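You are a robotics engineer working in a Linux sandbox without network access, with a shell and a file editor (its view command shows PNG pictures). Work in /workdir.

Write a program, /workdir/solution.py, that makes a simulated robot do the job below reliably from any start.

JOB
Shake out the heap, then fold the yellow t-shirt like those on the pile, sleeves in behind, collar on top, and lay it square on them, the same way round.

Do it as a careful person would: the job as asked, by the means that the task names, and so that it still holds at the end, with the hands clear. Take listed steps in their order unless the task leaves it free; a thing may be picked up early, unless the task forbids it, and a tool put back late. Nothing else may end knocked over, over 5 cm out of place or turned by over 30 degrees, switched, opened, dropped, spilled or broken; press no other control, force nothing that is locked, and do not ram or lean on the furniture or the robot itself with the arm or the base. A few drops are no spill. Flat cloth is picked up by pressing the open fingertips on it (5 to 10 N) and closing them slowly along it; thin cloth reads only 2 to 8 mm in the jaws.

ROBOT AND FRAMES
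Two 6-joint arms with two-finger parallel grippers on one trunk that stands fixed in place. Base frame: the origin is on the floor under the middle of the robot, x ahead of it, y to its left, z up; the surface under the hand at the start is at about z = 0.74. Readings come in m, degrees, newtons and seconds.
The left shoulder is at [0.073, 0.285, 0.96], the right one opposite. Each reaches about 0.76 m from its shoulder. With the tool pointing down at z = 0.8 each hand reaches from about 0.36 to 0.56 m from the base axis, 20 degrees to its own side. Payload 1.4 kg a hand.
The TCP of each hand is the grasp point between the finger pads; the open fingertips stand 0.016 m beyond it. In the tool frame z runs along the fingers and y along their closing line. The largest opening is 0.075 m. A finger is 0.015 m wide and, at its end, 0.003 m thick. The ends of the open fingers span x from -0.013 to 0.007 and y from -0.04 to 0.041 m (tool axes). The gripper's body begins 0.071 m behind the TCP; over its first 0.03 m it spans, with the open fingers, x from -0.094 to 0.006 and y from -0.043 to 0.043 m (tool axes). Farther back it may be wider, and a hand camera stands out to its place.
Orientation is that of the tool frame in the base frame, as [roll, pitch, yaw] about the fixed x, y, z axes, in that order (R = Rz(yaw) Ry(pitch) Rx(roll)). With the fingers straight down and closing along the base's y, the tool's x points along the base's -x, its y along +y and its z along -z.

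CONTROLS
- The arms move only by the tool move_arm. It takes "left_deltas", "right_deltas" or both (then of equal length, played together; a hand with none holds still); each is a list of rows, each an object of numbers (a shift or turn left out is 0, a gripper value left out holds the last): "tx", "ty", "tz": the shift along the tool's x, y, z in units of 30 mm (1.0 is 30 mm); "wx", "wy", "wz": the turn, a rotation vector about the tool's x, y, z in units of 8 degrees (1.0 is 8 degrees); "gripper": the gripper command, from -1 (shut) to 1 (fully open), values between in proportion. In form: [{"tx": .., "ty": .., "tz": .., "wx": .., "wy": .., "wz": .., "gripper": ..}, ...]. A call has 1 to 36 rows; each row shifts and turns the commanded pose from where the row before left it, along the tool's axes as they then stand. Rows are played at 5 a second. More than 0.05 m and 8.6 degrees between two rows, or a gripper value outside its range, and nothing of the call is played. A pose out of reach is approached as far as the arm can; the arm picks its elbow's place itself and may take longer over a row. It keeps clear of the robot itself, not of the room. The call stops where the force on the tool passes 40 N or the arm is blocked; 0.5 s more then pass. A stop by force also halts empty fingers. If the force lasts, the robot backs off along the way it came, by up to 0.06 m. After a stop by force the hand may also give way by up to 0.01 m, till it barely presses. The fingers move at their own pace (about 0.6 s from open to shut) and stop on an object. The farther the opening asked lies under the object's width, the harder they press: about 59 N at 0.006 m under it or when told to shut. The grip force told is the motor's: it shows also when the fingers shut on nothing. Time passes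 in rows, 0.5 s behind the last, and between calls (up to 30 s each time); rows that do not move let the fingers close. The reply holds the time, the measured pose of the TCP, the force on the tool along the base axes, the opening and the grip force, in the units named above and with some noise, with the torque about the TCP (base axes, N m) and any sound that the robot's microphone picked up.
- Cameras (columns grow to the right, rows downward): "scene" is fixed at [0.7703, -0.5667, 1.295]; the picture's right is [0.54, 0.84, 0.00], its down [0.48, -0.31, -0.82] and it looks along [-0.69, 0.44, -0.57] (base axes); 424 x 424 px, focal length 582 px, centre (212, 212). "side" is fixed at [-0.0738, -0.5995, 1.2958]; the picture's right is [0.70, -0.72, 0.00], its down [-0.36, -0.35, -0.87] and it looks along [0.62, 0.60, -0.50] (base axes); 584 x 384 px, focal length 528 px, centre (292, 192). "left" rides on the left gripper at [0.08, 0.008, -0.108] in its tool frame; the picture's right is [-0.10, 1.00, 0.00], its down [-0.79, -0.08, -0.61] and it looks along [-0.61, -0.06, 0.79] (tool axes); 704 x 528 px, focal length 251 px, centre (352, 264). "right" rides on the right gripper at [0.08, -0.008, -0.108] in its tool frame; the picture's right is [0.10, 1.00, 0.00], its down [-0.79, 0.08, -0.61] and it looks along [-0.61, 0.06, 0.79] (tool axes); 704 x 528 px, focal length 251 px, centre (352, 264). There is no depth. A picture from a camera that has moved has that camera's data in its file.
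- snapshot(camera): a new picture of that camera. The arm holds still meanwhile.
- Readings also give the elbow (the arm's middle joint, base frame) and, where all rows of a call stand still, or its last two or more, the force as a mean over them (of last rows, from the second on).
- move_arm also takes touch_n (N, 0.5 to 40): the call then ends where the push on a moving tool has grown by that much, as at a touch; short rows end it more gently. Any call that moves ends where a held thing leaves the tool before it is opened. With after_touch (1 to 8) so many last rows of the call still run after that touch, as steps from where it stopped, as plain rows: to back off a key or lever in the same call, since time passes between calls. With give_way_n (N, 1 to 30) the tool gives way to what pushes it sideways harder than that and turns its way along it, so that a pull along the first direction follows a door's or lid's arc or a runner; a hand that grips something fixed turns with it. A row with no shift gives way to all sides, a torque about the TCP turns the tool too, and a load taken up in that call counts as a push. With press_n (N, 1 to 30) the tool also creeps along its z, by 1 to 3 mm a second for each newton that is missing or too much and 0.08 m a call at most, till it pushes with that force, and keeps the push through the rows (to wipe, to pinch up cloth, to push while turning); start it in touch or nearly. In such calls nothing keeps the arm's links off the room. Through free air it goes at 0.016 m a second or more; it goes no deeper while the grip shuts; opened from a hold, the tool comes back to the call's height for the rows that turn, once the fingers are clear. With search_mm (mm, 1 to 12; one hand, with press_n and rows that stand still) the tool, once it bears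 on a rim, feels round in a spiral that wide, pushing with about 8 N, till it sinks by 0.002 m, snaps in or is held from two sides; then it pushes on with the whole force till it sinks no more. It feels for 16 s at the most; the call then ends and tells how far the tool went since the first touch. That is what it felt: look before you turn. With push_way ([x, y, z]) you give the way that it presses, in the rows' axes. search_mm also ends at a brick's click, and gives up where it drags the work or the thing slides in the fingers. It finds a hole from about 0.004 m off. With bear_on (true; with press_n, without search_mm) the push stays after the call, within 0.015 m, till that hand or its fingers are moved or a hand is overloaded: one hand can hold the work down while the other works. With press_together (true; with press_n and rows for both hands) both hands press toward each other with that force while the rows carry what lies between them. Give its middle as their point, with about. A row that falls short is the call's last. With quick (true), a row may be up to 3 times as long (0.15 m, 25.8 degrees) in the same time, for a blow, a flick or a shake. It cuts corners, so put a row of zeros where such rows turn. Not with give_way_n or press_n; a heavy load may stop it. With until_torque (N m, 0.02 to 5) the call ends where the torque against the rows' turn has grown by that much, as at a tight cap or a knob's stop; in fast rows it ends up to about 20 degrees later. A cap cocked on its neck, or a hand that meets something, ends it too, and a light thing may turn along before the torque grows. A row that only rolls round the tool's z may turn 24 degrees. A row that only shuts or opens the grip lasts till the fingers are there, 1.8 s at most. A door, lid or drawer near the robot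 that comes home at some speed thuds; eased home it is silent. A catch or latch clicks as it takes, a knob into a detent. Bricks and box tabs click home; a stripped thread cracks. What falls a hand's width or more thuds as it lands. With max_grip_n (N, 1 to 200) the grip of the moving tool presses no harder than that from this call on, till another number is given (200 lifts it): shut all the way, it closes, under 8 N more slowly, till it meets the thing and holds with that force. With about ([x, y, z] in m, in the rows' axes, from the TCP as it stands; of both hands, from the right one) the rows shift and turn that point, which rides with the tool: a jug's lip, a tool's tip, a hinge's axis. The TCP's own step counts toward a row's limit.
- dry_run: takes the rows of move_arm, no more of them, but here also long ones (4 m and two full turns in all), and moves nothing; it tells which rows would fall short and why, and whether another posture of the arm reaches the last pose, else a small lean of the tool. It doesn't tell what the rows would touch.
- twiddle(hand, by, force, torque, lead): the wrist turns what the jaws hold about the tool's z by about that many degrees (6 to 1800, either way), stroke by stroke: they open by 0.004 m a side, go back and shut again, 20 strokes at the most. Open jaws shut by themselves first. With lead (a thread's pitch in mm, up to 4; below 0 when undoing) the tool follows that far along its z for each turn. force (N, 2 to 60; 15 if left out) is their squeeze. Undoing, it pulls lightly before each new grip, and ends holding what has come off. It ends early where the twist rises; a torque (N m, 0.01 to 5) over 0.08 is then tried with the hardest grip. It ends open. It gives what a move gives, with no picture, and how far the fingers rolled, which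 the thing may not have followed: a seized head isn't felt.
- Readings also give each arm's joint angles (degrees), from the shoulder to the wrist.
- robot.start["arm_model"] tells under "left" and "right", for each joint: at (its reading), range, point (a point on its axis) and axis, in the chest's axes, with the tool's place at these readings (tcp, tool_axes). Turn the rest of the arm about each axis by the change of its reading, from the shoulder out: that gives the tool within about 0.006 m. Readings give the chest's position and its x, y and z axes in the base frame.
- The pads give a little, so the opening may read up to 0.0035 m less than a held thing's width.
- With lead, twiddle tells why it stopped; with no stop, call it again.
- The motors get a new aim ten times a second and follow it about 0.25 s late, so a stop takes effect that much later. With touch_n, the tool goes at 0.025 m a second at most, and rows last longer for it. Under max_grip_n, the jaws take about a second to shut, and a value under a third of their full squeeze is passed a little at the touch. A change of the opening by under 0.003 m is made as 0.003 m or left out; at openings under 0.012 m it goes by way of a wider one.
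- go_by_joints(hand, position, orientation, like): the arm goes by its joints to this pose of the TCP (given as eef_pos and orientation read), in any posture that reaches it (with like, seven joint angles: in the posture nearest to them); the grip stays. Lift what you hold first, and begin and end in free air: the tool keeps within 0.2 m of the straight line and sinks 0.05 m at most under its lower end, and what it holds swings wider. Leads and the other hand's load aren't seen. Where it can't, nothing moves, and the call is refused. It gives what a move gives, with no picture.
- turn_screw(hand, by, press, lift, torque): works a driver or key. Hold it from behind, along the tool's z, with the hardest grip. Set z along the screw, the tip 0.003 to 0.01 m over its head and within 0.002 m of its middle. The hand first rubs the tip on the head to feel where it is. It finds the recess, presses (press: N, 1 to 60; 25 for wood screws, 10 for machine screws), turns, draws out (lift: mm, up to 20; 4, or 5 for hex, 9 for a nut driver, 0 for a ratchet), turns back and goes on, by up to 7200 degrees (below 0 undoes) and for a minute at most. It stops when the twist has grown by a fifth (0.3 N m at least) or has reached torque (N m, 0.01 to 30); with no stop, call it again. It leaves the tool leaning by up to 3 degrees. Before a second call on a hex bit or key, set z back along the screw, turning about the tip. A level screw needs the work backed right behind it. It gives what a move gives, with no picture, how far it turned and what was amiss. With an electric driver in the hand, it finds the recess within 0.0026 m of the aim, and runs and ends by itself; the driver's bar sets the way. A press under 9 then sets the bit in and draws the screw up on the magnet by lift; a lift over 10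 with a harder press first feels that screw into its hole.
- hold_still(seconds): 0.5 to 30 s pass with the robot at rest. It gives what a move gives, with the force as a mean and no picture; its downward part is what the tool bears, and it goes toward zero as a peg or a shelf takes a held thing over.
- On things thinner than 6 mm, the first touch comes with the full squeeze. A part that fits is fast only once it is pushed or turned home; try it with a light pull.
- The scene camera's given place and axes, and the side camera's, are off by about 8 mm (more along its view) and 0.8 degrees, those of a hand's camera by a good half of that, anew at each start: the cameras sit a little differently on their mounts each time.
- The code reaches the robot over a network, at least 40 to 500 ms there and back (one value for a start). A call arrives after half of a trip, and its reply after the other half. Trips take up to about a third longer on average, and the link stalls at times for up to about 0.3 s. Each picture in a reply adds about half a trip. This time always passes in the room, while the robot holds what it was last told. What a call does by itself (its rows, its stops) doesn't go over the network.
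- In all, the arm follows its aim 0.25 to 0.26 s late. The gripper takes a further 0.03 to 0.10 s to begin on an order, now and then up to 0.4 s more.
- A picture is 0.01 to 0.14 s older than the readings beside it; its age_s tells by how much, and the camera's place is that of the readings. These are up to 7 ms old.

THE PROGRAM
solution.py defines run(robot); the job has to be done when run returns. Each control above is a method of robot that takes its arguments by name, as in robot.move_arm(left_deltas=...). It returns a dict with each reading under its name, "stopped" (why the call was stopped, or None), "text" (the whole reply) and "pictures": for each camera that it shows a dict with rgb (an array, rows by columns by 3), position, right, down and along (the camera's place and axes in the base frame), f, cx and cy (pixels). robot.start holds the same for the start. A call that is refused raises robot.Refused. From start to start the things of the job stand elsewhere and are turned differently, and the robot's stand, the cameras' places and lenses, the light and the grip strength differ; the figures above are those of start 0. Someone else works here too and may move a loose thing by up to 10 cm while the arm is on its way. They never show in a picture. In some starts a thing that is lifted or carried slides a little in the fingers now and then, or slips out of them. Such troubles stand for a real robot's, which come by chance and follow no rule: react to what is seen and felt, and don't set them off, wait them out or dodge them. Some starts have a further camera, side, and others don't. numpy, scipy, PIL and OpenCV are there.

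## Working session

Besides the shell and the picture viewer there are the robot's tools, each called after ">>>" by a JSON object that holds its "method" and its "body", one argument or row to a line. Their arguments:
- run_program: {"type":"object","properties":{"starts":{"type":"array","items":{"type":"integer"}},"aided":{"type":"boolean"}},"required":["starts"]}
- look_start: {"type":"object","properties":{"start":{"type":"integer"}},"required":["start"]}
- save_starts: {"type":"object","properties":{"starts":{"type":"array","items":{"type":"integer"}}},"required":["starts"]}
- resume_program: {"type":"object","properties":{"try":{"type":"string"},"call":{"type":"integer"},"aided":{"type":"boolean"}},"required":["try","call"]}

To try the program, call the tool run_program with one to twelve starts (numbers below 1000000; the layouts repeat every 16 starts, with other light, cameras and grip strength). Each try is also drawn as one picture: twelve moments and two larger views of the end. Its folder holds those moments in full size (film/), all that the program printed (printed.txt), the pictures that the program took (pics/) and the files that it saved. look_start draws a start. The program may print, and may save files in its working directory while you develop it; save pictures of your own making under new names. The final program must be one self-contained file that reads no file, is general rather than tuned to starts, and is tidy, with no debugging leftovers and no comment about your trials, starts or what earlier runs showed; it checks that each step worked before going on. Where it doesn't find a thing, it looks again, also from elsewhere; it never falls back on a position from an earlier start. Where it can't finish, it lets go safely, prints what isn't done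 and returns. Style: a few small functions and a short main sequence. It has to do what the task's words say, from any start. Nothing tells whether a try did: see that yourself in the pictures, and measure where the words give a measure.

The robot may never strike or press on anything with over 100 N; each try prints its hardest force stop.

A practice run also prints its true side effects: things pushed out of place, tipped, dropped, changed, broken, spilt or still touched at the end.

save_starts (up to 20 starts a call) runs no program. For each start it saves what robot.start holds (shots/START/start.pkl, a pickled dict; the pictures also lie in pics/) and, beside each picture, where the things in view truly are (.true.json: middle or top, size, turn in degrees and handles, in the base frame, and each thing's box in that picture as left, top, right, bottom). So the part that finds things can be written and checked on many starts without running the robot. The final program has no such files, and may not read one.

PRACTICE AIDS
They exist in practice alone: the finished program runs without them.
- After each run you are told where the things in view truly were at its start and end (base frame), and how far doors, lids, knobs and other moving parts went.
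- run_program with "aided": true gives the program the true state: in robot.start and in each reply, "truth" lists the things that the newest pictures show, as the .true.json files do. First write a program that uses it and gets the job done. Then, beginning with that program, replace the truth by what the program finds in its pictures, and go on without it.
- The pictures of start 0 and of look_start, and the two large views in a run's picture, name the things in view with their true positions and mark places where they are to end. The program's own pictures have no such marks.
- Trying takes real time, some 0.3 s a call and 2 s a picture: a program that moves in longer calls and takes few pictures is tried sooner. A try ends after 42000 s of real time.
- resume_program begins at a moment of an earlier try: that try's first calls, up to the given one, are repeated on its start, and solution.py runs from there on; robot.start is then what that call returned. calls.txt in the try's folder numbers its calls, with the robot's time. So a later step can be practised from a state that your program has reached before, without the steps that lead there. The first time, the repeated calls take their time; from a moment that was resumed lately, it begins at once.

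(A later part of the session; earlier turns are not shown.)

```bash
cd /workdir && ls -la src dev && cat mk.sh && wc -l src/* dev/*.py
```

```text
dev:
total 20344
drwxr-xr-x  2 agent agent    4096 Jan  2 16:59 .
drwxr-xr-x 10 agent agent    4096 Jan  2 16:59 ..
-rw-r--r--  1 agent agent    5534 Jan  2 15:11 ba.py
-rw-r--r--  1 agent agent 1287754 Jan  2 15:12 ba0.pkl
-rw-r--r--  1 agent agent 1472495 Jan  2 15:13 ba1.pkl
-rw-r--r--  1 agent agent 1405444 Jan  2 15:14 ba10.pkl
-rw-r--r--  1 agent agent 1439095 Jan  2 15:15 ba11.pkl
-rw-r--r--  1 agent agent 1307174 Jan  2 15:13 ba2.pkl
-rw-r--r--  1 agent agent 1323532 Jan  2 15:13 ba3.pkl
-rw-r--r--  1 agent agent 1320966 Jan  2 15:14 ba4.pkl
-rw-r--r--  1 agent agent 1371029 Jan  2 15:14 ba5.pkl
-rw-r--r--  1 agent agent 1404066 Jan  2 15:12 ba6.pkl
-rw-r--r--  1 agent agent 1424437 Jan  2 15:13 ba7.pkl
-rw-r--r--  1 agent agent 1308633 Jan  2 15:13 ba8.pkl
-rw-r--r--  1 agent agent 1479243 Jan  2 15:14 ba9.pkl
-rw-r--r--  1 agent agent    1889 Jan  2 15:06 base.py
-rw-r--r--  1 agent agent    1338 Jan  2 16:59 dbg.py
-rw-r--r--  1 agent agent    4043 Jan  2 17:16 dry.py
-rw-r--r--  1 agent agent    5990 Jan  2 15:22 exp2.py
-rw-r--r--  1 agent agent    1833 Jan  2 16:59 exp3.py
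-rw-r--r--  1 agent agent    2530 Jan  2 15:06 exp_cal.py
-rw-r--r--  1 agent agent    2006 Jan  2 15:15 fitm.py
-rw-r--r--  1 agent agent     819 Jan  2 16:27 hires.py
-rw-r--r--  1 agent agent 1802162 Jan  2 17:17 m1.png
-rw-r--r--  1 agent agent 1205857 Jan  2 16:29 m2.png
-rw-r--r--  1 agent agent     813 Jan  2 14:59 mont.py
-rw-r--r--  1 agent agent 1161616 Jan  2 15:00 o.png
-rw-r--r--  1 agent agent    1152 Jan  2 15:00 ortho0.py
-rw-r--r--  1 agent agent    1285 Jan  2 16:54 show.py
-rw-r--r--  1 agent agent    1653 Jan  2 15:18 tcal.py
-rw-r--r--  1 agent agent    9500 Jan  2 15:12 top.log
-rw-r--r--  1 agent agent    2075 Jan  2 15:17 viewsearch.py

src:
total 60
drwxr-xr-x  2 agent agent 4096 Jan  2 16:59 .
drwxr-xr-x 10 agent agent 4096 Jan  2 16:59 ..
-rw-r--r--  1 agent agent  414 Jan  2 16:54 a_head.py
-rw-r--r--  1 agent agent 8552 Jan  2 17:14 b_arm.py
-rw-r--r--  1 agent agent 4030 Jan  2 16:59 c_calib.py
-rw-r--r--  1 agent agent 6456 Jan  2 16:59 d_see.py
-rw-r--r--  1 agent agent 6317 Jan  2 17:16 e_scene.py
-rw-r--r--  1 agent agent 6027 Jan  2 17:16 f_handle.py
-rw-r--r--  1 agent agent 5385 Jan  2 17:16 g_job.py
#!/bin/sh
cd /workdir; cat src/[a-g]_*.py dev/dbg.py dev/$1.py > solution.py
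   15 src/a_head.py
  181 src/b_arm.py
   80 src/c_calib.py
  141 src/d_see.py
  117 src/e_scene.py
  126 src/f_handle.py
  110 src/g_job.py
   73 dev/ba.py
   33 dev/base.py
   25 dev/dbg.py
   53 dev/dry.py
   83 dev/exp2.py
   33 dev/exp3.py
   44 dev/exp_cal.py
   27 dev/fitm.py
   12 dev/hires.py
   15 dev/mont.py
   20 dev/ortho0.py
   19 dev/show.py
   28 dev/tcal.py
   30 dev/viewsearch.py
 1265 total
```

```bash
cd /workdir && cat src/a_head.py src/b_arm.py src/c_calib.py
```

```text
"""Shake out a crumpled t-shirt, fold it and lay it on the pile of folded ones."""
import itertools
from collections import namedtuple

import cv2
import numpy as np
from scipy.ndimage import distance_transform_edt, map_coordinates
from scipy.optimize import least_squares
from scipy.spatial import cKDTree
from scipy.spatial.transform import Rotation

cv2.setNumThreads(1)

HANDS = ("left", "right")
TABLE = 0.74


# ---------------------------------------------------------------- the arms
# A pose is [x, y, z, tilt, side, roll]: the point between the fingertips, the outward tilt
# of the hand in the plane of its arm, and the angles of the last two joints.

SHOULDER = {"left": np.array([0.06, 0.3, 0.96]), "right": np.array([0.06, -0.3, 0.96])}
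DOWN = np.diag([-1.0, 1.0, -1.0])
UPPER_ARM, FOREARM, FOREARM_BEND = 0.264, 0.2522, 13.76
TCP_TO_TIP, WRIST_TO_TIP = np.array([-0.003, 0.0, 0.016]), np.array([0.041, 0.0, 0.182])
JOINT_LOW = np.array([-140, -80, 28, -84, -80, -113])
JOINT_HIGH = np.array([140, 112, 165, 84, 80, 113])


def turn(axis, degrees):
    c, s = np.cos(np.radians(degrees)), np.sin(np.radians(degrees))
    return np.array({"x": [[1, 0, 0], [0, c, -s], [0, s, c]],
                     "y": [[c, 0, s], [0, 1, 0], [-s, 0, c]],
                     "z": [[c, -s, 0], [s, c, 0], [0, 0, 1]]}[axis])


def heading(v):
    return np.degrees(np.arctan2(v[1], v[0]))


def links(q):
    """Upper arm, forearm and hand as vectors in the arm's plane, and the tool's axes."""
    wrist = turn("y", q[1] + q[2] + q[3] - 180)
    axes = wrist @ turn("x", q[4]) @ turn("z", q[5]) @ DOWN
    return (turn("y", q[1])[:, 2] * UPPER_ARM, turn("y", q[1] + q[2] - FOREARM_BEND)[:, 2] * FOREARM,
            axes @ WRIST_TO_TIP - 0.074 * wrist[:, 2], axes)


def tool_at(hand, q):
    upper, fore, rest, axes = links(q)
    plane = turn("z", q[0])
    return SHOULDER[hand] + plane @ (upper + fore + rest + [0.02, 0, 0]), plane @ axes


def sag(q):
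    """How far the joints give under the arm's weight, in degrees."""
    upper, fore, rest = (v[0] for v in links(q)[:3])
    return np.array([0, 1.05 * upper + 0.67 * fore + 0.3 * rest, 0.67 * fore + 0.3 * rest, 1.6 * rest, 0, 0])


def joints_for(hand, pose):
    """Joint angles for a pose; an arm that is too short for it comes out overstretched."""
    tilt, side, roll = pose[3:]
    rest = links([0, 0, 0, 180 - tilt, side, roll])[2]
    x, y, z = pose[:3] - SHOULDER[hand]
    out = np.sqrt(max(x * x + y * y - rest[1] ** 2, 1e-6))
    r, z = out - 0.02 - rest[0], z - rest[2]
    straight = (r * r + z * z - UPPER_ARM ** 2 - FOREARM ** 2) / (2 * UPPER_ARM * FOREARM)
    elbow = np.arccos(np.clip(straight, -1, 1)) - max(straight - 1, 0)
    q1 = heading([z, r]) - heading([UPPER_ARM + FOREARM * np.cos(elbow), FOREARM * np.sin(elbow)])
    q2 = np.degrees(elbow) + FOREARM_BEND
    return np.array([heading([x, y]) - heading([out, rest[1]]), q1, q2, 180 - tilt - q1 - q2, side, roll])


def pose_of(hand, position, axes):
    plane = turn("z", -heading(position - axes @ WRIST_TO_TIP - SHOULDER[hand])) @ axes
    tilt, side = heading([-plane[2, 2], plane[0, 2]]), np.degrees(np.arcsin(plane[1, 2]))
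    roll = heading(((turn("y", -tilt) @ turn("x", side)).T @ plane @ DOWN)[:, 0])
    return np.array([*position, tilt, side, roll])


def in_reach(hand, pose):
    q = joints_for(hand, pose)
    return bool(np.all((q > JOINT_LOW) & (q < JOINT_HIGH)))


def within_reach(hand, pose):
    """The pose, with the hand tilted outward just as far as the arm needs."""
    tilted = (pose + np.array([0, 0, 0, more, 0, 0]) for more in range(50))
    return next((one for one in tilted if in_reach(hand, one)), np.array(pose, float))


View = namedtuple("View", "rgb place axes f centre")


class Interrupted(Exception):
    """A move was stopped, or a step did not have its effect."""


class Rig:
    """The robot, moved and read in true coordinates."""

    def __init__(self, robot):
        self.robot, self.reading = robot, robot.start
        self.errors = {hand: np.zeros(12) for hand in HANDS}   # joint zeros, camera shift, camera turn
        self.opening = {hand: 0.075 for hand in HANDS}
        self.command, self.pose, self.mount = {}, {}, {}
        for hand in HANDS:
            self.take_over(hand)
            self.mount[hand] = None

    def read_tool(self, hand):
        axes = Rotation.from_euler("xyz", self.reading[hand + "_orientation"], degrees=True).as_matrix()
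        return self.reading[hand + "_eef_pos"] + axes @ TCP_TO_TIP, axes

    def read_joints(self, hand):
        return joints_for(hand, pose_of(hand, *self.read_tool(hand)))

    def true_tool(self, hand):
        q = self.read_joints(hand)
        return tool_at(hand, q + sag(q) + self.errors[hand][:6])

    def width(self, hand):
        return self.reading[hand + "_gripper_width"]

    def take_over(self, hand):
        """Go on from where the hand has got to."""
        self.command[hand] = self.read_tool(hand)
        self.pose[hand] = pose_of(hand, *self.true_tool(hand))

    def command_for(self, hand, pose):
        q = joints_for(hand, within_reach(hand, pose))
        return tool_at(hand, q - sag(q) - self.errors[hand][:6])

    def rows_to(self, step, quick):
        """Rows for one step, for both hands, as many as its speed and the robot's limits ask for."""
        goal = {hand: within_reach(hand, step[hand]) if hand in step else self.pose[hand] for hand in HANDS}
        opening = {hand: step.get(hand + "_opening", self.opening[hand]) for hand in HANDS}
        farthest = max(np.linalg.norm(goal[hand][:3] - self.pose[hand][:3]) for hand in HANDS)
        least = max(step.get("rows", 1), int(np.ceil(farthest / (0.2 * step.get("speed", 0.7 if quick else 0.24)))))
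        for count in range(least, least + 40):
            rows, ends, fits = {hand: [] for hand in HANDS}, dict(self.command), True
            for hand, part in itertools.product(HANDS, np.arange(1, count + 1) / count):
                here, axes = ends[hand]
                if hand in step:
                    ends[hand] = self.command_for(hand, self.pose[hand] + part * (goal[hand] - self.pose[hand]))
                shift = (axes.T @ (ends[hand][0] - ends[hand][1] @ TCP_TO_TIP - here) + TCP_TO_TIP) / 0.03
                spin = Rotation.from_matrix(axes.T @ ends[hand][1]).as_rotvec(degrees=True) / 8
                grip = (self.opening[hand] + part * (opening[hand] - self.opening[hand])) / 0.0375 - 1
                if "rows" not in step:
                    grip = opening[hand] / 0.0375 - 1
                fits &= max(np.linalg.norm(shift) / 1.65, np.linalg.norm(spin) / 1.06) < (3 if quick else 1)
                rows[hand].append(dict(zip(("tx", "ty", "tz", "wx", "wy", "wz", "gripper"),
                                           map(float, [*shift, *spin, np.clip(grip, -1, 1)]))))
            if fits:
                self.command, self.pose, self.opening = ends, goal, opening
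                return rows
        raise Interrupted("no smooth way to that pose")

    def move(self, *steps, quick=False):
        """Play steps such as dict(left=pose, right_opening=0.04, speed=0.1) one after the other."""
        parts = [self.rows_to(step, quick) for step in steps]
        rows = {hand: sum((part[hand] for part in parts), []) for hand in HANDS}
        for first in range(0, len(rows["left"]), 36):
            self.reading = self.robot.move_arm(**{hand + "_deltas": rows[hand][first:first + 36] for hand in HANDS},
                                               **({"quick": True} if quick else {}))
            if self.reading["stopped"]:
                for hand in HANDS:
                    self.take_over(hand)
                raise Interrupted(self.reading["stopped"])

    def wait(self, seconds):
        self.reading = self.robot.hold_still(seconds=seconds)

    def snapshot(self, hand):
        """A picture with the joint angles and the camera's nominal place on the hand."""
        picture = self.robot.snapshot(camera=hand)["pictures"][hand]
        position, axes = self.read_tool(hand)
        if self.mount[hand] is None:
            camera = np.stack([picture[key] for key in ("right", "down", "along")], 1)
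            self.mount[hand] = axes.T @ (picture["position"] - position), Rotation.from_matrix(axes.T @ camera).as_matrix()
        return hand, self.read_joints(hand), picture

    def camera(self, hand, q, errors):
        position, axes = tool_at(hand, q + sag(q) + errors[:6])
        place, camera = self.mount[hand]
        return (position + axes @ (place + errors[6:9]),
                axes @ Rotation.from_rotvec(errors[9:], degrees=True).as_matrix() @ camera)

    def view(self, shot):
        hand, q, picture = shot
        return View(picture["rgb"], *self.camera(hand, q, self.errors[hand]), picture["f"],
                    np.array([picture["cx"], picture["cy"]]) - 0.5)

    def see(self, hand):
        return self.view(self.snapshot(hand))


# ---------------------------------------------------------------- self-calibration

ERROR_SPREAD = np.array([1.5, 0.4, 0.4, 2, 2, 2.5] + [0.004] * 3 + [0.3] * 3)
GRIPPER_OUTLINE = np.array([[-0.33, -0.24], [-0.9, 0.3], [-0.62, 0.8], [-0.5, 1.1], [0.5, 1.1], [0.62, 0.8],
                            [0.9, 0.3], [0.33, -0.24], [0.13, -0.2], [0.13, 0.25], [-0.13, 0.25], [-0.13, -0.2]])


def gripper_mask(view):
    """The part of a hand camera's picture that its own open gripper may cover."""
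    mask = np.zeros(view.rgb.shape[:2], np.uint8)
    return cv2.fillPoly(mask, [np.int32(GRIPPER_OUTLINE * view.f + view.centre)], 1) > 0


def landmarks(view):
    grey = cv2.cvtColor(view.rgb, cv2.COLOR_RGB2GRAY)
    sift = cv2.SIFT_create(1200, contrastThreshold=0.02, enable_precise_upscale=True)
    points, looks = sift.detectAndCompute(grey, np.uint8(~gripper_mask(view)))
    if len(points) < 2:
        return np.zeros((2, 2)), np.zeros((2, 128), np.float32)
    return (np.array([p.pt for p in points]) - view.centre) / view.f, np.sqrt(looks / looks.sum(1, keepdims=True))


def shared_rays(a, b, most=60):
    """Rays to the landmarks that two pictures share."""
    distance = np.sqrt(np.maximum(2 - 2 * a[1] @ b[1].T, 0))
    best, nearest = distance.argmin(1), np.partition(distance, 1, axis=1)
    sure = (nearest[:, 0] < 0.75 * nearest[:, 1]) & (distance.argmin(0)[best] == np.arange(len(best)))
    pairs = np.hstack([a[0][sure], b[0][best[sure]]])
    if len(pairs) < 15:
        return pairs[:0]
    fitting = cv2.findEssentialMat(pairs[:, :2].copy(), pairs[:, 2:].copy(), np.eye(3), cv2.RANSAC, 0.999, 0.004)[1]
    if fitting is None or fitting.sum() < 12:
        return pairs[:0]
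    return np.random.default_rng(0).permutation(pairs[fitting.ravel() > 0])[:most]


def fit_errors(rig, shots):
    """Find the joint zeros and camera mounts under which the rays of all pictures meet."""
    marks = [landmarks(rig.view(shot)) for shot in shots]
    found = [(i, j, shared_rays(marks[i], marks[j])) for i, j in itertools.combinations(range(len(shots)), 2)]
    first, second = (np.concatenate([np.full(len(f[2]), f[k]) for f in found]) for k in (0, 1))
    pairs = np.vstack([f[2] for f in found])
    rays = [np.c_[pairs[:, k:k + 2], np.ones(len(pairs))] for k in (0, 2)]

    def misses(x, scale):
        errors = dict(zip(HANDS, x.reshape(2, 12) * ERROR_SPREAD))
        places, axes = map(np.array, zip(*(rig.camera(hand, q, errors[hand]) for hand, q, _ in shots)))
        a, b = np.einsum("nij,nj->ni", axes[first], rays[0]), np.einsum("nij,nj->ni", axes[second], rays[1])
        base = places[second] - places[first]
        across_a, across_b = np.cross(base, a), np.cross(base, b)
        miss = (across_a * b).sum(1) / np.sqrt((across_a ** 2 + across_b ** 2).sum(1)) / scale
        return np.r_[0.3 * miss / np.sqrt(1 + miss ** 2 / 4), x]

    x = np.zeros(24)
    for scale in (0.03, 0.008, 0.002):
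        x = least_squares(misses, x, args=(scale,), max_nfev=8).x
    rig.errors = dict(zip(HANDS, x.reshape(2, 12) * ERROR_SPREAD))
    return int(np.sum(np.abs(misses(x, 0.002)[:-24]) < 0.4))


SURVEY = [([0.31, 0.30, 1.19, 55, 0, -30], [0.31, -0.30, 1.19, 55, 0, 0]),
          ([0.44, 0.02, 0.955, 15, 0, 50], [0.42, -0.42, 0.955, 10, 0, 55]),
          ([0.27, -0.05, 0.915, 20, -15, 70], [0.27, -0.50, 0.915, 20, -15, 60]),
          ([0.43, 0.11, 1.14, 40, -25, 20], [0.43, -0.275, 1.14, 40, -25, 20]),
          ([0.28, 0.225, 0.905, 10, 20, -30], [0.29, -0.165, 0.925, 10, 20, -30]),
          ([0.475, 0.25, 0.905, 25, 15, -55], [0.475, -0.145, 0.945, 30, 15, -55]),
          ([0.27, 0.06, 1.135, 27, 11, -110], [0.30, -0.425, 1.115, 22, 26, -110])]


def calibrate(rig):
    shots = [rig.snapshot(hand) for hand in HANDS]
    for poses in SURVEY:
        rig.move(dict(zip(HANDS, poses)))
        shots += [rig.snapshot(hand) for hand in HANDS]
    agreeing = fit_errors(rig, shots)
    for hand in HANDS:
        rig.pose[hand] = pose_of(hand, *rig.true_tool(hand))
    return agreeing
```

```bash
cd /workdir && cat src/d_see.py src/e_scene.py
```

```text
# ---------------------------------------------------------------- seeing
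# Places on the table are complex numbers x + iy. Pictures are redrawn as maps of the table top,
# whose rows run along x and whose columns run along y.

CELL, MAP_CORNER, MAP_SHAPE = 0.002, -0.8j, (400, 620)
MAP = MAP_CORNER + CELL * (np.arange(MAP_SHAPE[0])[:, None] + 1j * np.arange(MAP_SHAPE[1]))


def towards(degrees):
    return np.exp(1j * np.radians(degrees))


def read_map(values, places):
    cells = (np.asarray(places) - MAP_CORNER) / CELL
    return map_coordinates(values, [cells.real, cells.imag], np.float32, order=1, mode="nearest")


def disc(diameter):
    return cv2.getStructuringElement(cv2.MORPH_ELLIPSE, (2 * round(diameter / CELL / 2) + 1,) * 2)


def largest_patch(mask):
    count, labels, stats, _ = cv2.connectedComponentsWithStats(np.uint8(mask), connectivity=4)
    return labels == 1 + stats[1:, cv2.CC_STAT_AREA].argmax() if count > 1 else np.zeros(mask.shape, bool)


def yellow(rgb):
    hue, saturation, value = cv2.split(cv2.cvtColor(cv2.GaussianBlur(rgb, (3, 3), 0), cv2.COLOR_RGB2HSV))
    return (hue >= 11) & (hue <= 29) & (saturation > 135) & (value > 25)


def pink(rgb):
    red, green, blue = cv2.split(np.log(cv2.GaussianBlur(np.float32(rgb), (3, 3), 0) + 8))
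    return (red - green > 0.2) & (red + blue - 2 * green > 0.3) & (red > 4)


def table_map(view, height=TABLE + 0.003):
    """The picture as seen from above at this height, and where the table is really in sight."""
    seen = np.float32((np.dstack([MAP.real, MAP.imag, np.full(MAP_SHAPE, height)]) - view.place) @ view.axes)
    pixels = np.float32(view.f * seen[..., :2] / np.maximum(seen[..., 2:], 1e-3) + view.centre)
    free = np.uint8(~gripper_mask(view) | (view.rgb.max(2) > 110) | yellow(view.rgb) | pink(view.rgb))
    free = cv2.erode(free, np.ones((5, 5)))
    return cv2.remap(view.rgb, pixels, None, cv2.INTER_LINEAR), cv2.remap(free, pixels, None, cv2.INTER_NEAREST) > 0


def mosaic(maps):
    """One map out of several, each filling the gaps of those before it."""
    whole = np.zeros(MAP_SHAPE + (3,), np.uint8)
    for rgb, seen in maps[::-1]:
        whole[seen] = rgb[seen]
    return whole


def bare_table(rgb, seen):
    """The plain, pale ground round the shirt, with the shirt's own place."""
    light = np.log(cv2.GaussianBlur(np.float32(rgb), (0, 0), 1.2) + 8)
    even = cv2.morphologyEx(light, cv2.MORPH_GRADIENT, np.ones((5, 5))).max(2) < 0.12
    plain = cv2.morphologyEx(np.uint8(seen & even & (np.ptp(light, axis=2) < 0.4) & (rgb.max(2) > 90)),
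                             cv2.MORPH_OPEN, disc(0.05))
    return largest_patch(plain | cv2.dilate(np.uint8(largest_patch(yellow(rgb) & seen)), disc(0.05)))


def trace(corners, step=0.004):
    """Evenly spaced points along a line that runs anticlockwise, over their outward normals."""
    length = np.r_[0, np.cumsum(abs(np.diff(corners)))]
    along = np.arange(step / 2, length[-1], step)
    ahead = np.interp(along + step, length, corners) - np.interp(along - step, length, corners)
    return np.array([np.interp(along, length, corners), -1j * ahead / np.maximum(abs(ahead), 1e-9)])


def outline(mask):
    contours = cv2.findContours(np.uint8(mask), cv2.RETR_EXTERNAL, cv2.CHAIN_APPROX_NONE)[0]
    columns, rows = max(contours, key=len)[:, 0].T
    corners = np.convolve(np.pad(MAP[rows, columns], (2, 3), "wrap"), np.ones(5) / 5, "valid")
    points, normals = trace(corners, 0.003)
    return np.array([points + normals * CELL / 2, normals])


class Fit(namedtuple("Fit", "origin way share")):
    """Where a pattern lies and points, and what share of it was found there."""

    def at(self, points):
        return self.origin + self.way * points


def match(edge, pattern):
    """Lay a pattern, or a part of one, on an outline so that as much of it as possible coincides."""
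    def spread(points, normals):
        return np.c_[points.real, points.imag, 0.012 * normals.real, 0.012 * normals.imag]

    def guess(way):
        i, j = np.nonzero((edge[1, ::2, None] * np.conj(way * pattern[1, ::2])).real > 0.92)
        votes = edge[0, ::2][i] - way * pattern[0, ::2][j]
        low = edge[0].mean() - 0.6 - 0.6j
        tally = np.histogram2d((votes - low).real, (votes - low).imag, 200, [[0, 1.2]] * 2)[0]
        tally = cv2.GaussianBlur(tally, (0, 0), 1.0)
        return Fit(low + 0.006 * (complex(*np.unravel_index(tally.argmax(), tally.shape)) + 0.5 + 0.5j), way, tally.max())

    def refine(fit):
        for scale in np.geomspace(0.015, 0.005, 8):
            points = fit.at(pattern[0])
            distance, nearest = tree.query(spread(points, fit.way * pattern[1]))
            goals, normals = edge[:, nearest]
            weight, middle = 1 / (1 + (distance / scale) ** 2), points.mean()
            terms = (np.array([1 + 0 * points, 1j + 0 * points, 1j * (points - middle), goals - points]) * normals.conj()).real
            x, y, spin = np.linalg.lstsq((terms[:3] * weight).T, terms[3] * weight, rcond=0.003)[0]
            fit = Fit(middle + (fit.origin - middle) * np.exp(1j * spin) + x + 1j * y, fit.way * np.exp(1j * spin),
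                      np.mean(1 / (1 + (distance / 0.01) ** 4)))
        return fit

    tree = cKDTree(spread(*edge))
    guesses = sorted(map(guess, towards(np.arange(0, 360, 6))), key=lambda fit: -fit.share)
    return max(map(refine, guesses[:10]), key=lambda fit: fit.share)


# ---------------------------------------------------------------- the shirt's pattern
# From between the collar's tips; real parts point away from the hem, imaginary parts to the left.

NECK, SHOULDER_END, SLEEVE_END = -0.017 + 0.066j, -0.046 + 0.137j, -0.109 + 0.246j
CUFF_END, ARMPIT, HEM_END = -0.194 + 0.198j, -0.18 + 0.163j, -0.42 + 0.155j
COLLAR = [NECK.conjugate(), -0.052j, -0.009 - 0.03j, -0.011, -0.009 + 0.03j, 0.052j, NECK]
SLEEVE = [SHOULDER_END, SLEEVE_END, CUFF_END, ARMPIT]


def mirrored(corners):
    return list(np.conj(corners[::-1]))


def both_sides(side):
    return trace(mirrored(side) + COLLAR + side + [np.conj(side[-1])])


HALF_LENGTH, FOLDED_WIDTH = 0.22, 0.18
FLAT = both_sides(SLEEVE + [HEM_END])
HALVED = both_sides(SLEEVE + [-HALF_LENGTH + 0.16j])
LEFT_TOP = trace(COLLAR + SLEEVE)
RIGHT_TOP = trace(mirrored(SLEEVE) + COLLAR)
HEM = trace([HEM_END + 0.12 + 0.004j, HEM_END, HEM_END.conjugate(), HEM_END.conjugate() + 0.12 - 0.004j])
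FOLDED = both_sides([-0.022 + 0.087j, -0.208 + 0.085j, -0.215 + 0.05j])


# ---------------------------------------------------------------- the table and what is on it

PILE_TOP, BEAM_TOP, BEAM_FRONT = TABLE + 0.042, 0.87, 0.12
OVER_PILE = {"left": [0.27, 0.06, 1.135, 27, 11, -110], "right": [0.30, -0.425, 1.115, 22, 26, -110]}
OVER_SHIRT = {"left": [0.38, -0.04, 1.115, 28, -30, 105]}


def distance_to(mask):
    """Distance to a region of the map; below zero within it."""
    return CELL * (distance_transform_edt(~mask) - distance_transform_edt(mask))


class Scene:
    """What the hand cameras have shown of the table."""

    def __init__(self):
        self.bare = np.zeros(MAP_SHAPE, bool)

    def look(self, rig, shift=(0, 0)):
        aside = np.r_[shift, 0, 0, 0, 0]
        rig.move({**{hand: OVER_PILE[hand] + aside for hand in HANDS}, "left_opening": 0.075, "right_opening": 0.075})
        over_pile, right = rig.see("left"), rig.see("right")
        rig.move({"left": OVER_SHIRT["left"] + aside})
        self.update([right, rig.see("left"), over_pile])

    def update(self, views):
        self.views, maps = views, [table_map(view) for view in views]
        self.rgb = mosaic(maps)
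        self.shirt = largest_patch(yellow(self.rgb))
        top = largest_patch(pink(mosaic([table_map(view, PILE_TOP - 0.007) for view in views[::-1]])))
        if top.sum() * CELL ** 2 > 0.025:
            self.pile = match(outline(top), FOLDED)
        self.bare |= np.any([bare_table(*one) for one in maps], 0)
        beside = (MAP - self.pile.at(-0.107)) / self.pile.way
        to_pile = distance_to((abs(beside.real) < 0.115) & (abs(beside.imag) < 0.095))
        in_the_way = cv2.morphologyEx(np.uint8(~self.bare), cv2.MORPH_OPEN, disc(0.02)) > 0
        to_things = distance_to(in_the_way & (to_pile > 0.05) & (MAP.real > 0.3) & (MAP.imag < 0.25))
        to_edge = distance_to(in_the_way & (to_pile > 0.05) & (MAP.real <= 0.3))
        self.crowding = np.max([0 * to_pile, 0.015 - to_things, 0.4 * (0.01 - to_edge), 0.4 * (0.015 - to_pile)], 0)
        self.obstacles = [(to_pile, PILE_TOP), (to_things, 1.0), (MAP.real - BEAM_FRONT, BEAM_TOP)]


def best_place(scene, shape, depth, span, needed, aim):
    """Where to end a laying stroke: the shape is to lie free, and the left hand to reach what it needs next."""
    middles = (np.arange(0.18, 0.345, 0.01)[:, None] + 1j * np.arange(-0.5, 0, 0.01)).reshape(-1, 1, 1)
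    turns = np.arange(-30, 31, 5)[:, None]

    def at(points):
        return middles + towards(aim + turns) * np.atleast_1d(points)

    rim = trace(np.r_[shape, shape[0]], 0.06)[0]
    covered = np.r_[rim, (rim[::2] + rim.mean()) / 2, rim.mean()]
    left, right = (complex(*SHOULDER[hand][:2]) for hand in HANDS)
    excess = [abs(at(needed) - left) - 0.605, abs(at(depth + 0.5j * span) - left) - 0.715,
              0.18 - at([0.5j * span, -0.5j * span]).real, 0.17 - abs(at(-0.5j * span) - right)]
    cost = sum((np.maximum(part, 0) ** 2).sum(2) for part in [read_map(scene.crowding, at(covered)), *excess])
    cost += (0.0005 * turns.T) ** 2 + (0.05 * abs(middles[:, 0] - 0.25 + 0.2j)) ** 2
    i, j = np.unravel_index(cost.argmin(), cost.shape)
    return Fit(middles[i, 0, 0], towards(aim + turns[j, 0]), cost.min())


# ---------------------------------------------------------------- postures
# Each arm is covered with balls: five along the arm, then fingers, body, wrist, camera and its stalk.

HAND_BALLS = np.array([[-0.012, 0, -0.04], [-0.041, 0, -0.11], [-0.041, 0, -0.18], [0.083, 0, -0.124], [0.03, 0, -0.15]])
RADII = np.array([0.045] * 5 + [0.02, 0.055, 0.045, 0.016, 0.02])


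def balls(hand, q):
    upper, fore, rest, axes = links(q)
    centres = np.vstack([np.outer([0.5, 1, 1, 1, 1], upper) + np.outer([0, 0, 0.33, 0.66, 1], fore),
                         upper + fore + rest + HAND_BALLS @ axes.T])
    return SHOULDER[hand] + (centres + [0.02, 0, 0]) @ turn("z", q[0]).T


def strain(scene, joints):
    """By how much the arms go beyond their ranges, into each other and into the things around, in metres."""
    left, right = (balls(hand, joints[hand]) for hand in HANDS)
    between = np.linalg.norm(left[:, None] - right, axis=2) - RADII[:, None] - RADII
    low = np.vstack([left[6:], right[6:]])
    clear = [np.maximum(read_map(distance, low[:, 0] + 1j * low[:, 1]), low[:, 2] - top) for distance, top in scene.obstacles]
    over = np.min(clear + [low[:, 2] - TABLE - 0.01], 0) - np.tile(RADII[6:], 2)
    beyond = [0.002 * (np.maximum(JOINT_LOW - q, q - JOINT_HIGH) + 1.5) for q in joints.values()]
    return np.maximum(0, np.concatenate([0.015 - between.ravel(), 0.004 - over, *beyond]))


def pointing(closing, lean=0):
    """Axes of a hand that closes along one way and leans from the vertical by a vector in degrees."""
    leaning = Rotation.from_rotvec([np.imag(lean), -np.real(lean), 0], degrees=True).as_matrix()
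    return leaning @ turn("z", np.angle(closing, deg=True) - 90) @ DOWN


def postures(rig, scene, places, height, wanted, before=None):
    """Poses with the fingertips at these places and as near the wanted axes as the arms and the room allow.

    They follow on from the poses before; without those, they are for a pinch, with both fingertips level.
    """
    tips = {hand: np.array([place.real, place.imag, height]) for hand, place in places.items()}
    first = np.array([(before[hand] if before else within_reach(hand, pose_of(hand, tips[hand], wanted[hand])))[3:]
                      for hand in tips])

    def poses(change):
        return {hand: np.r_[tips[hand], angles] for hand, angles in zip(tips, first + change.reshape(-1, 3))}

    def misses(change):
        joints = {hand: joints_for(hand, pose) for hand, pose in {**rig.pose, **poses(change)}.items()}
        axes = np.array([tool_at(hand, joints[hand])[1] for hand in tips])
        return np.r_[300 * strain(scene, joints), 30 * (not before) * axes[:, 2, 1],
                     (axes - [wanted[hand] for hand in tips]).ravel(), 0.008 * change]

    found = least_squares(misses, np.zeros(first.size), x_scale=15.0, max_nfev=30, xtol=1e-3, ftol=1e-3)
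    if not before and np.abs(found.fun[:-12 * len(tips)]).max() > 1.5:
        LOG(rig, 'unreachable', places, np.abs(found.fun).argmax(), np.abs(found.fun).max(), found.x, found.nfev)
        raise Interrupted("out of reach")
    return poses(found.x)
```

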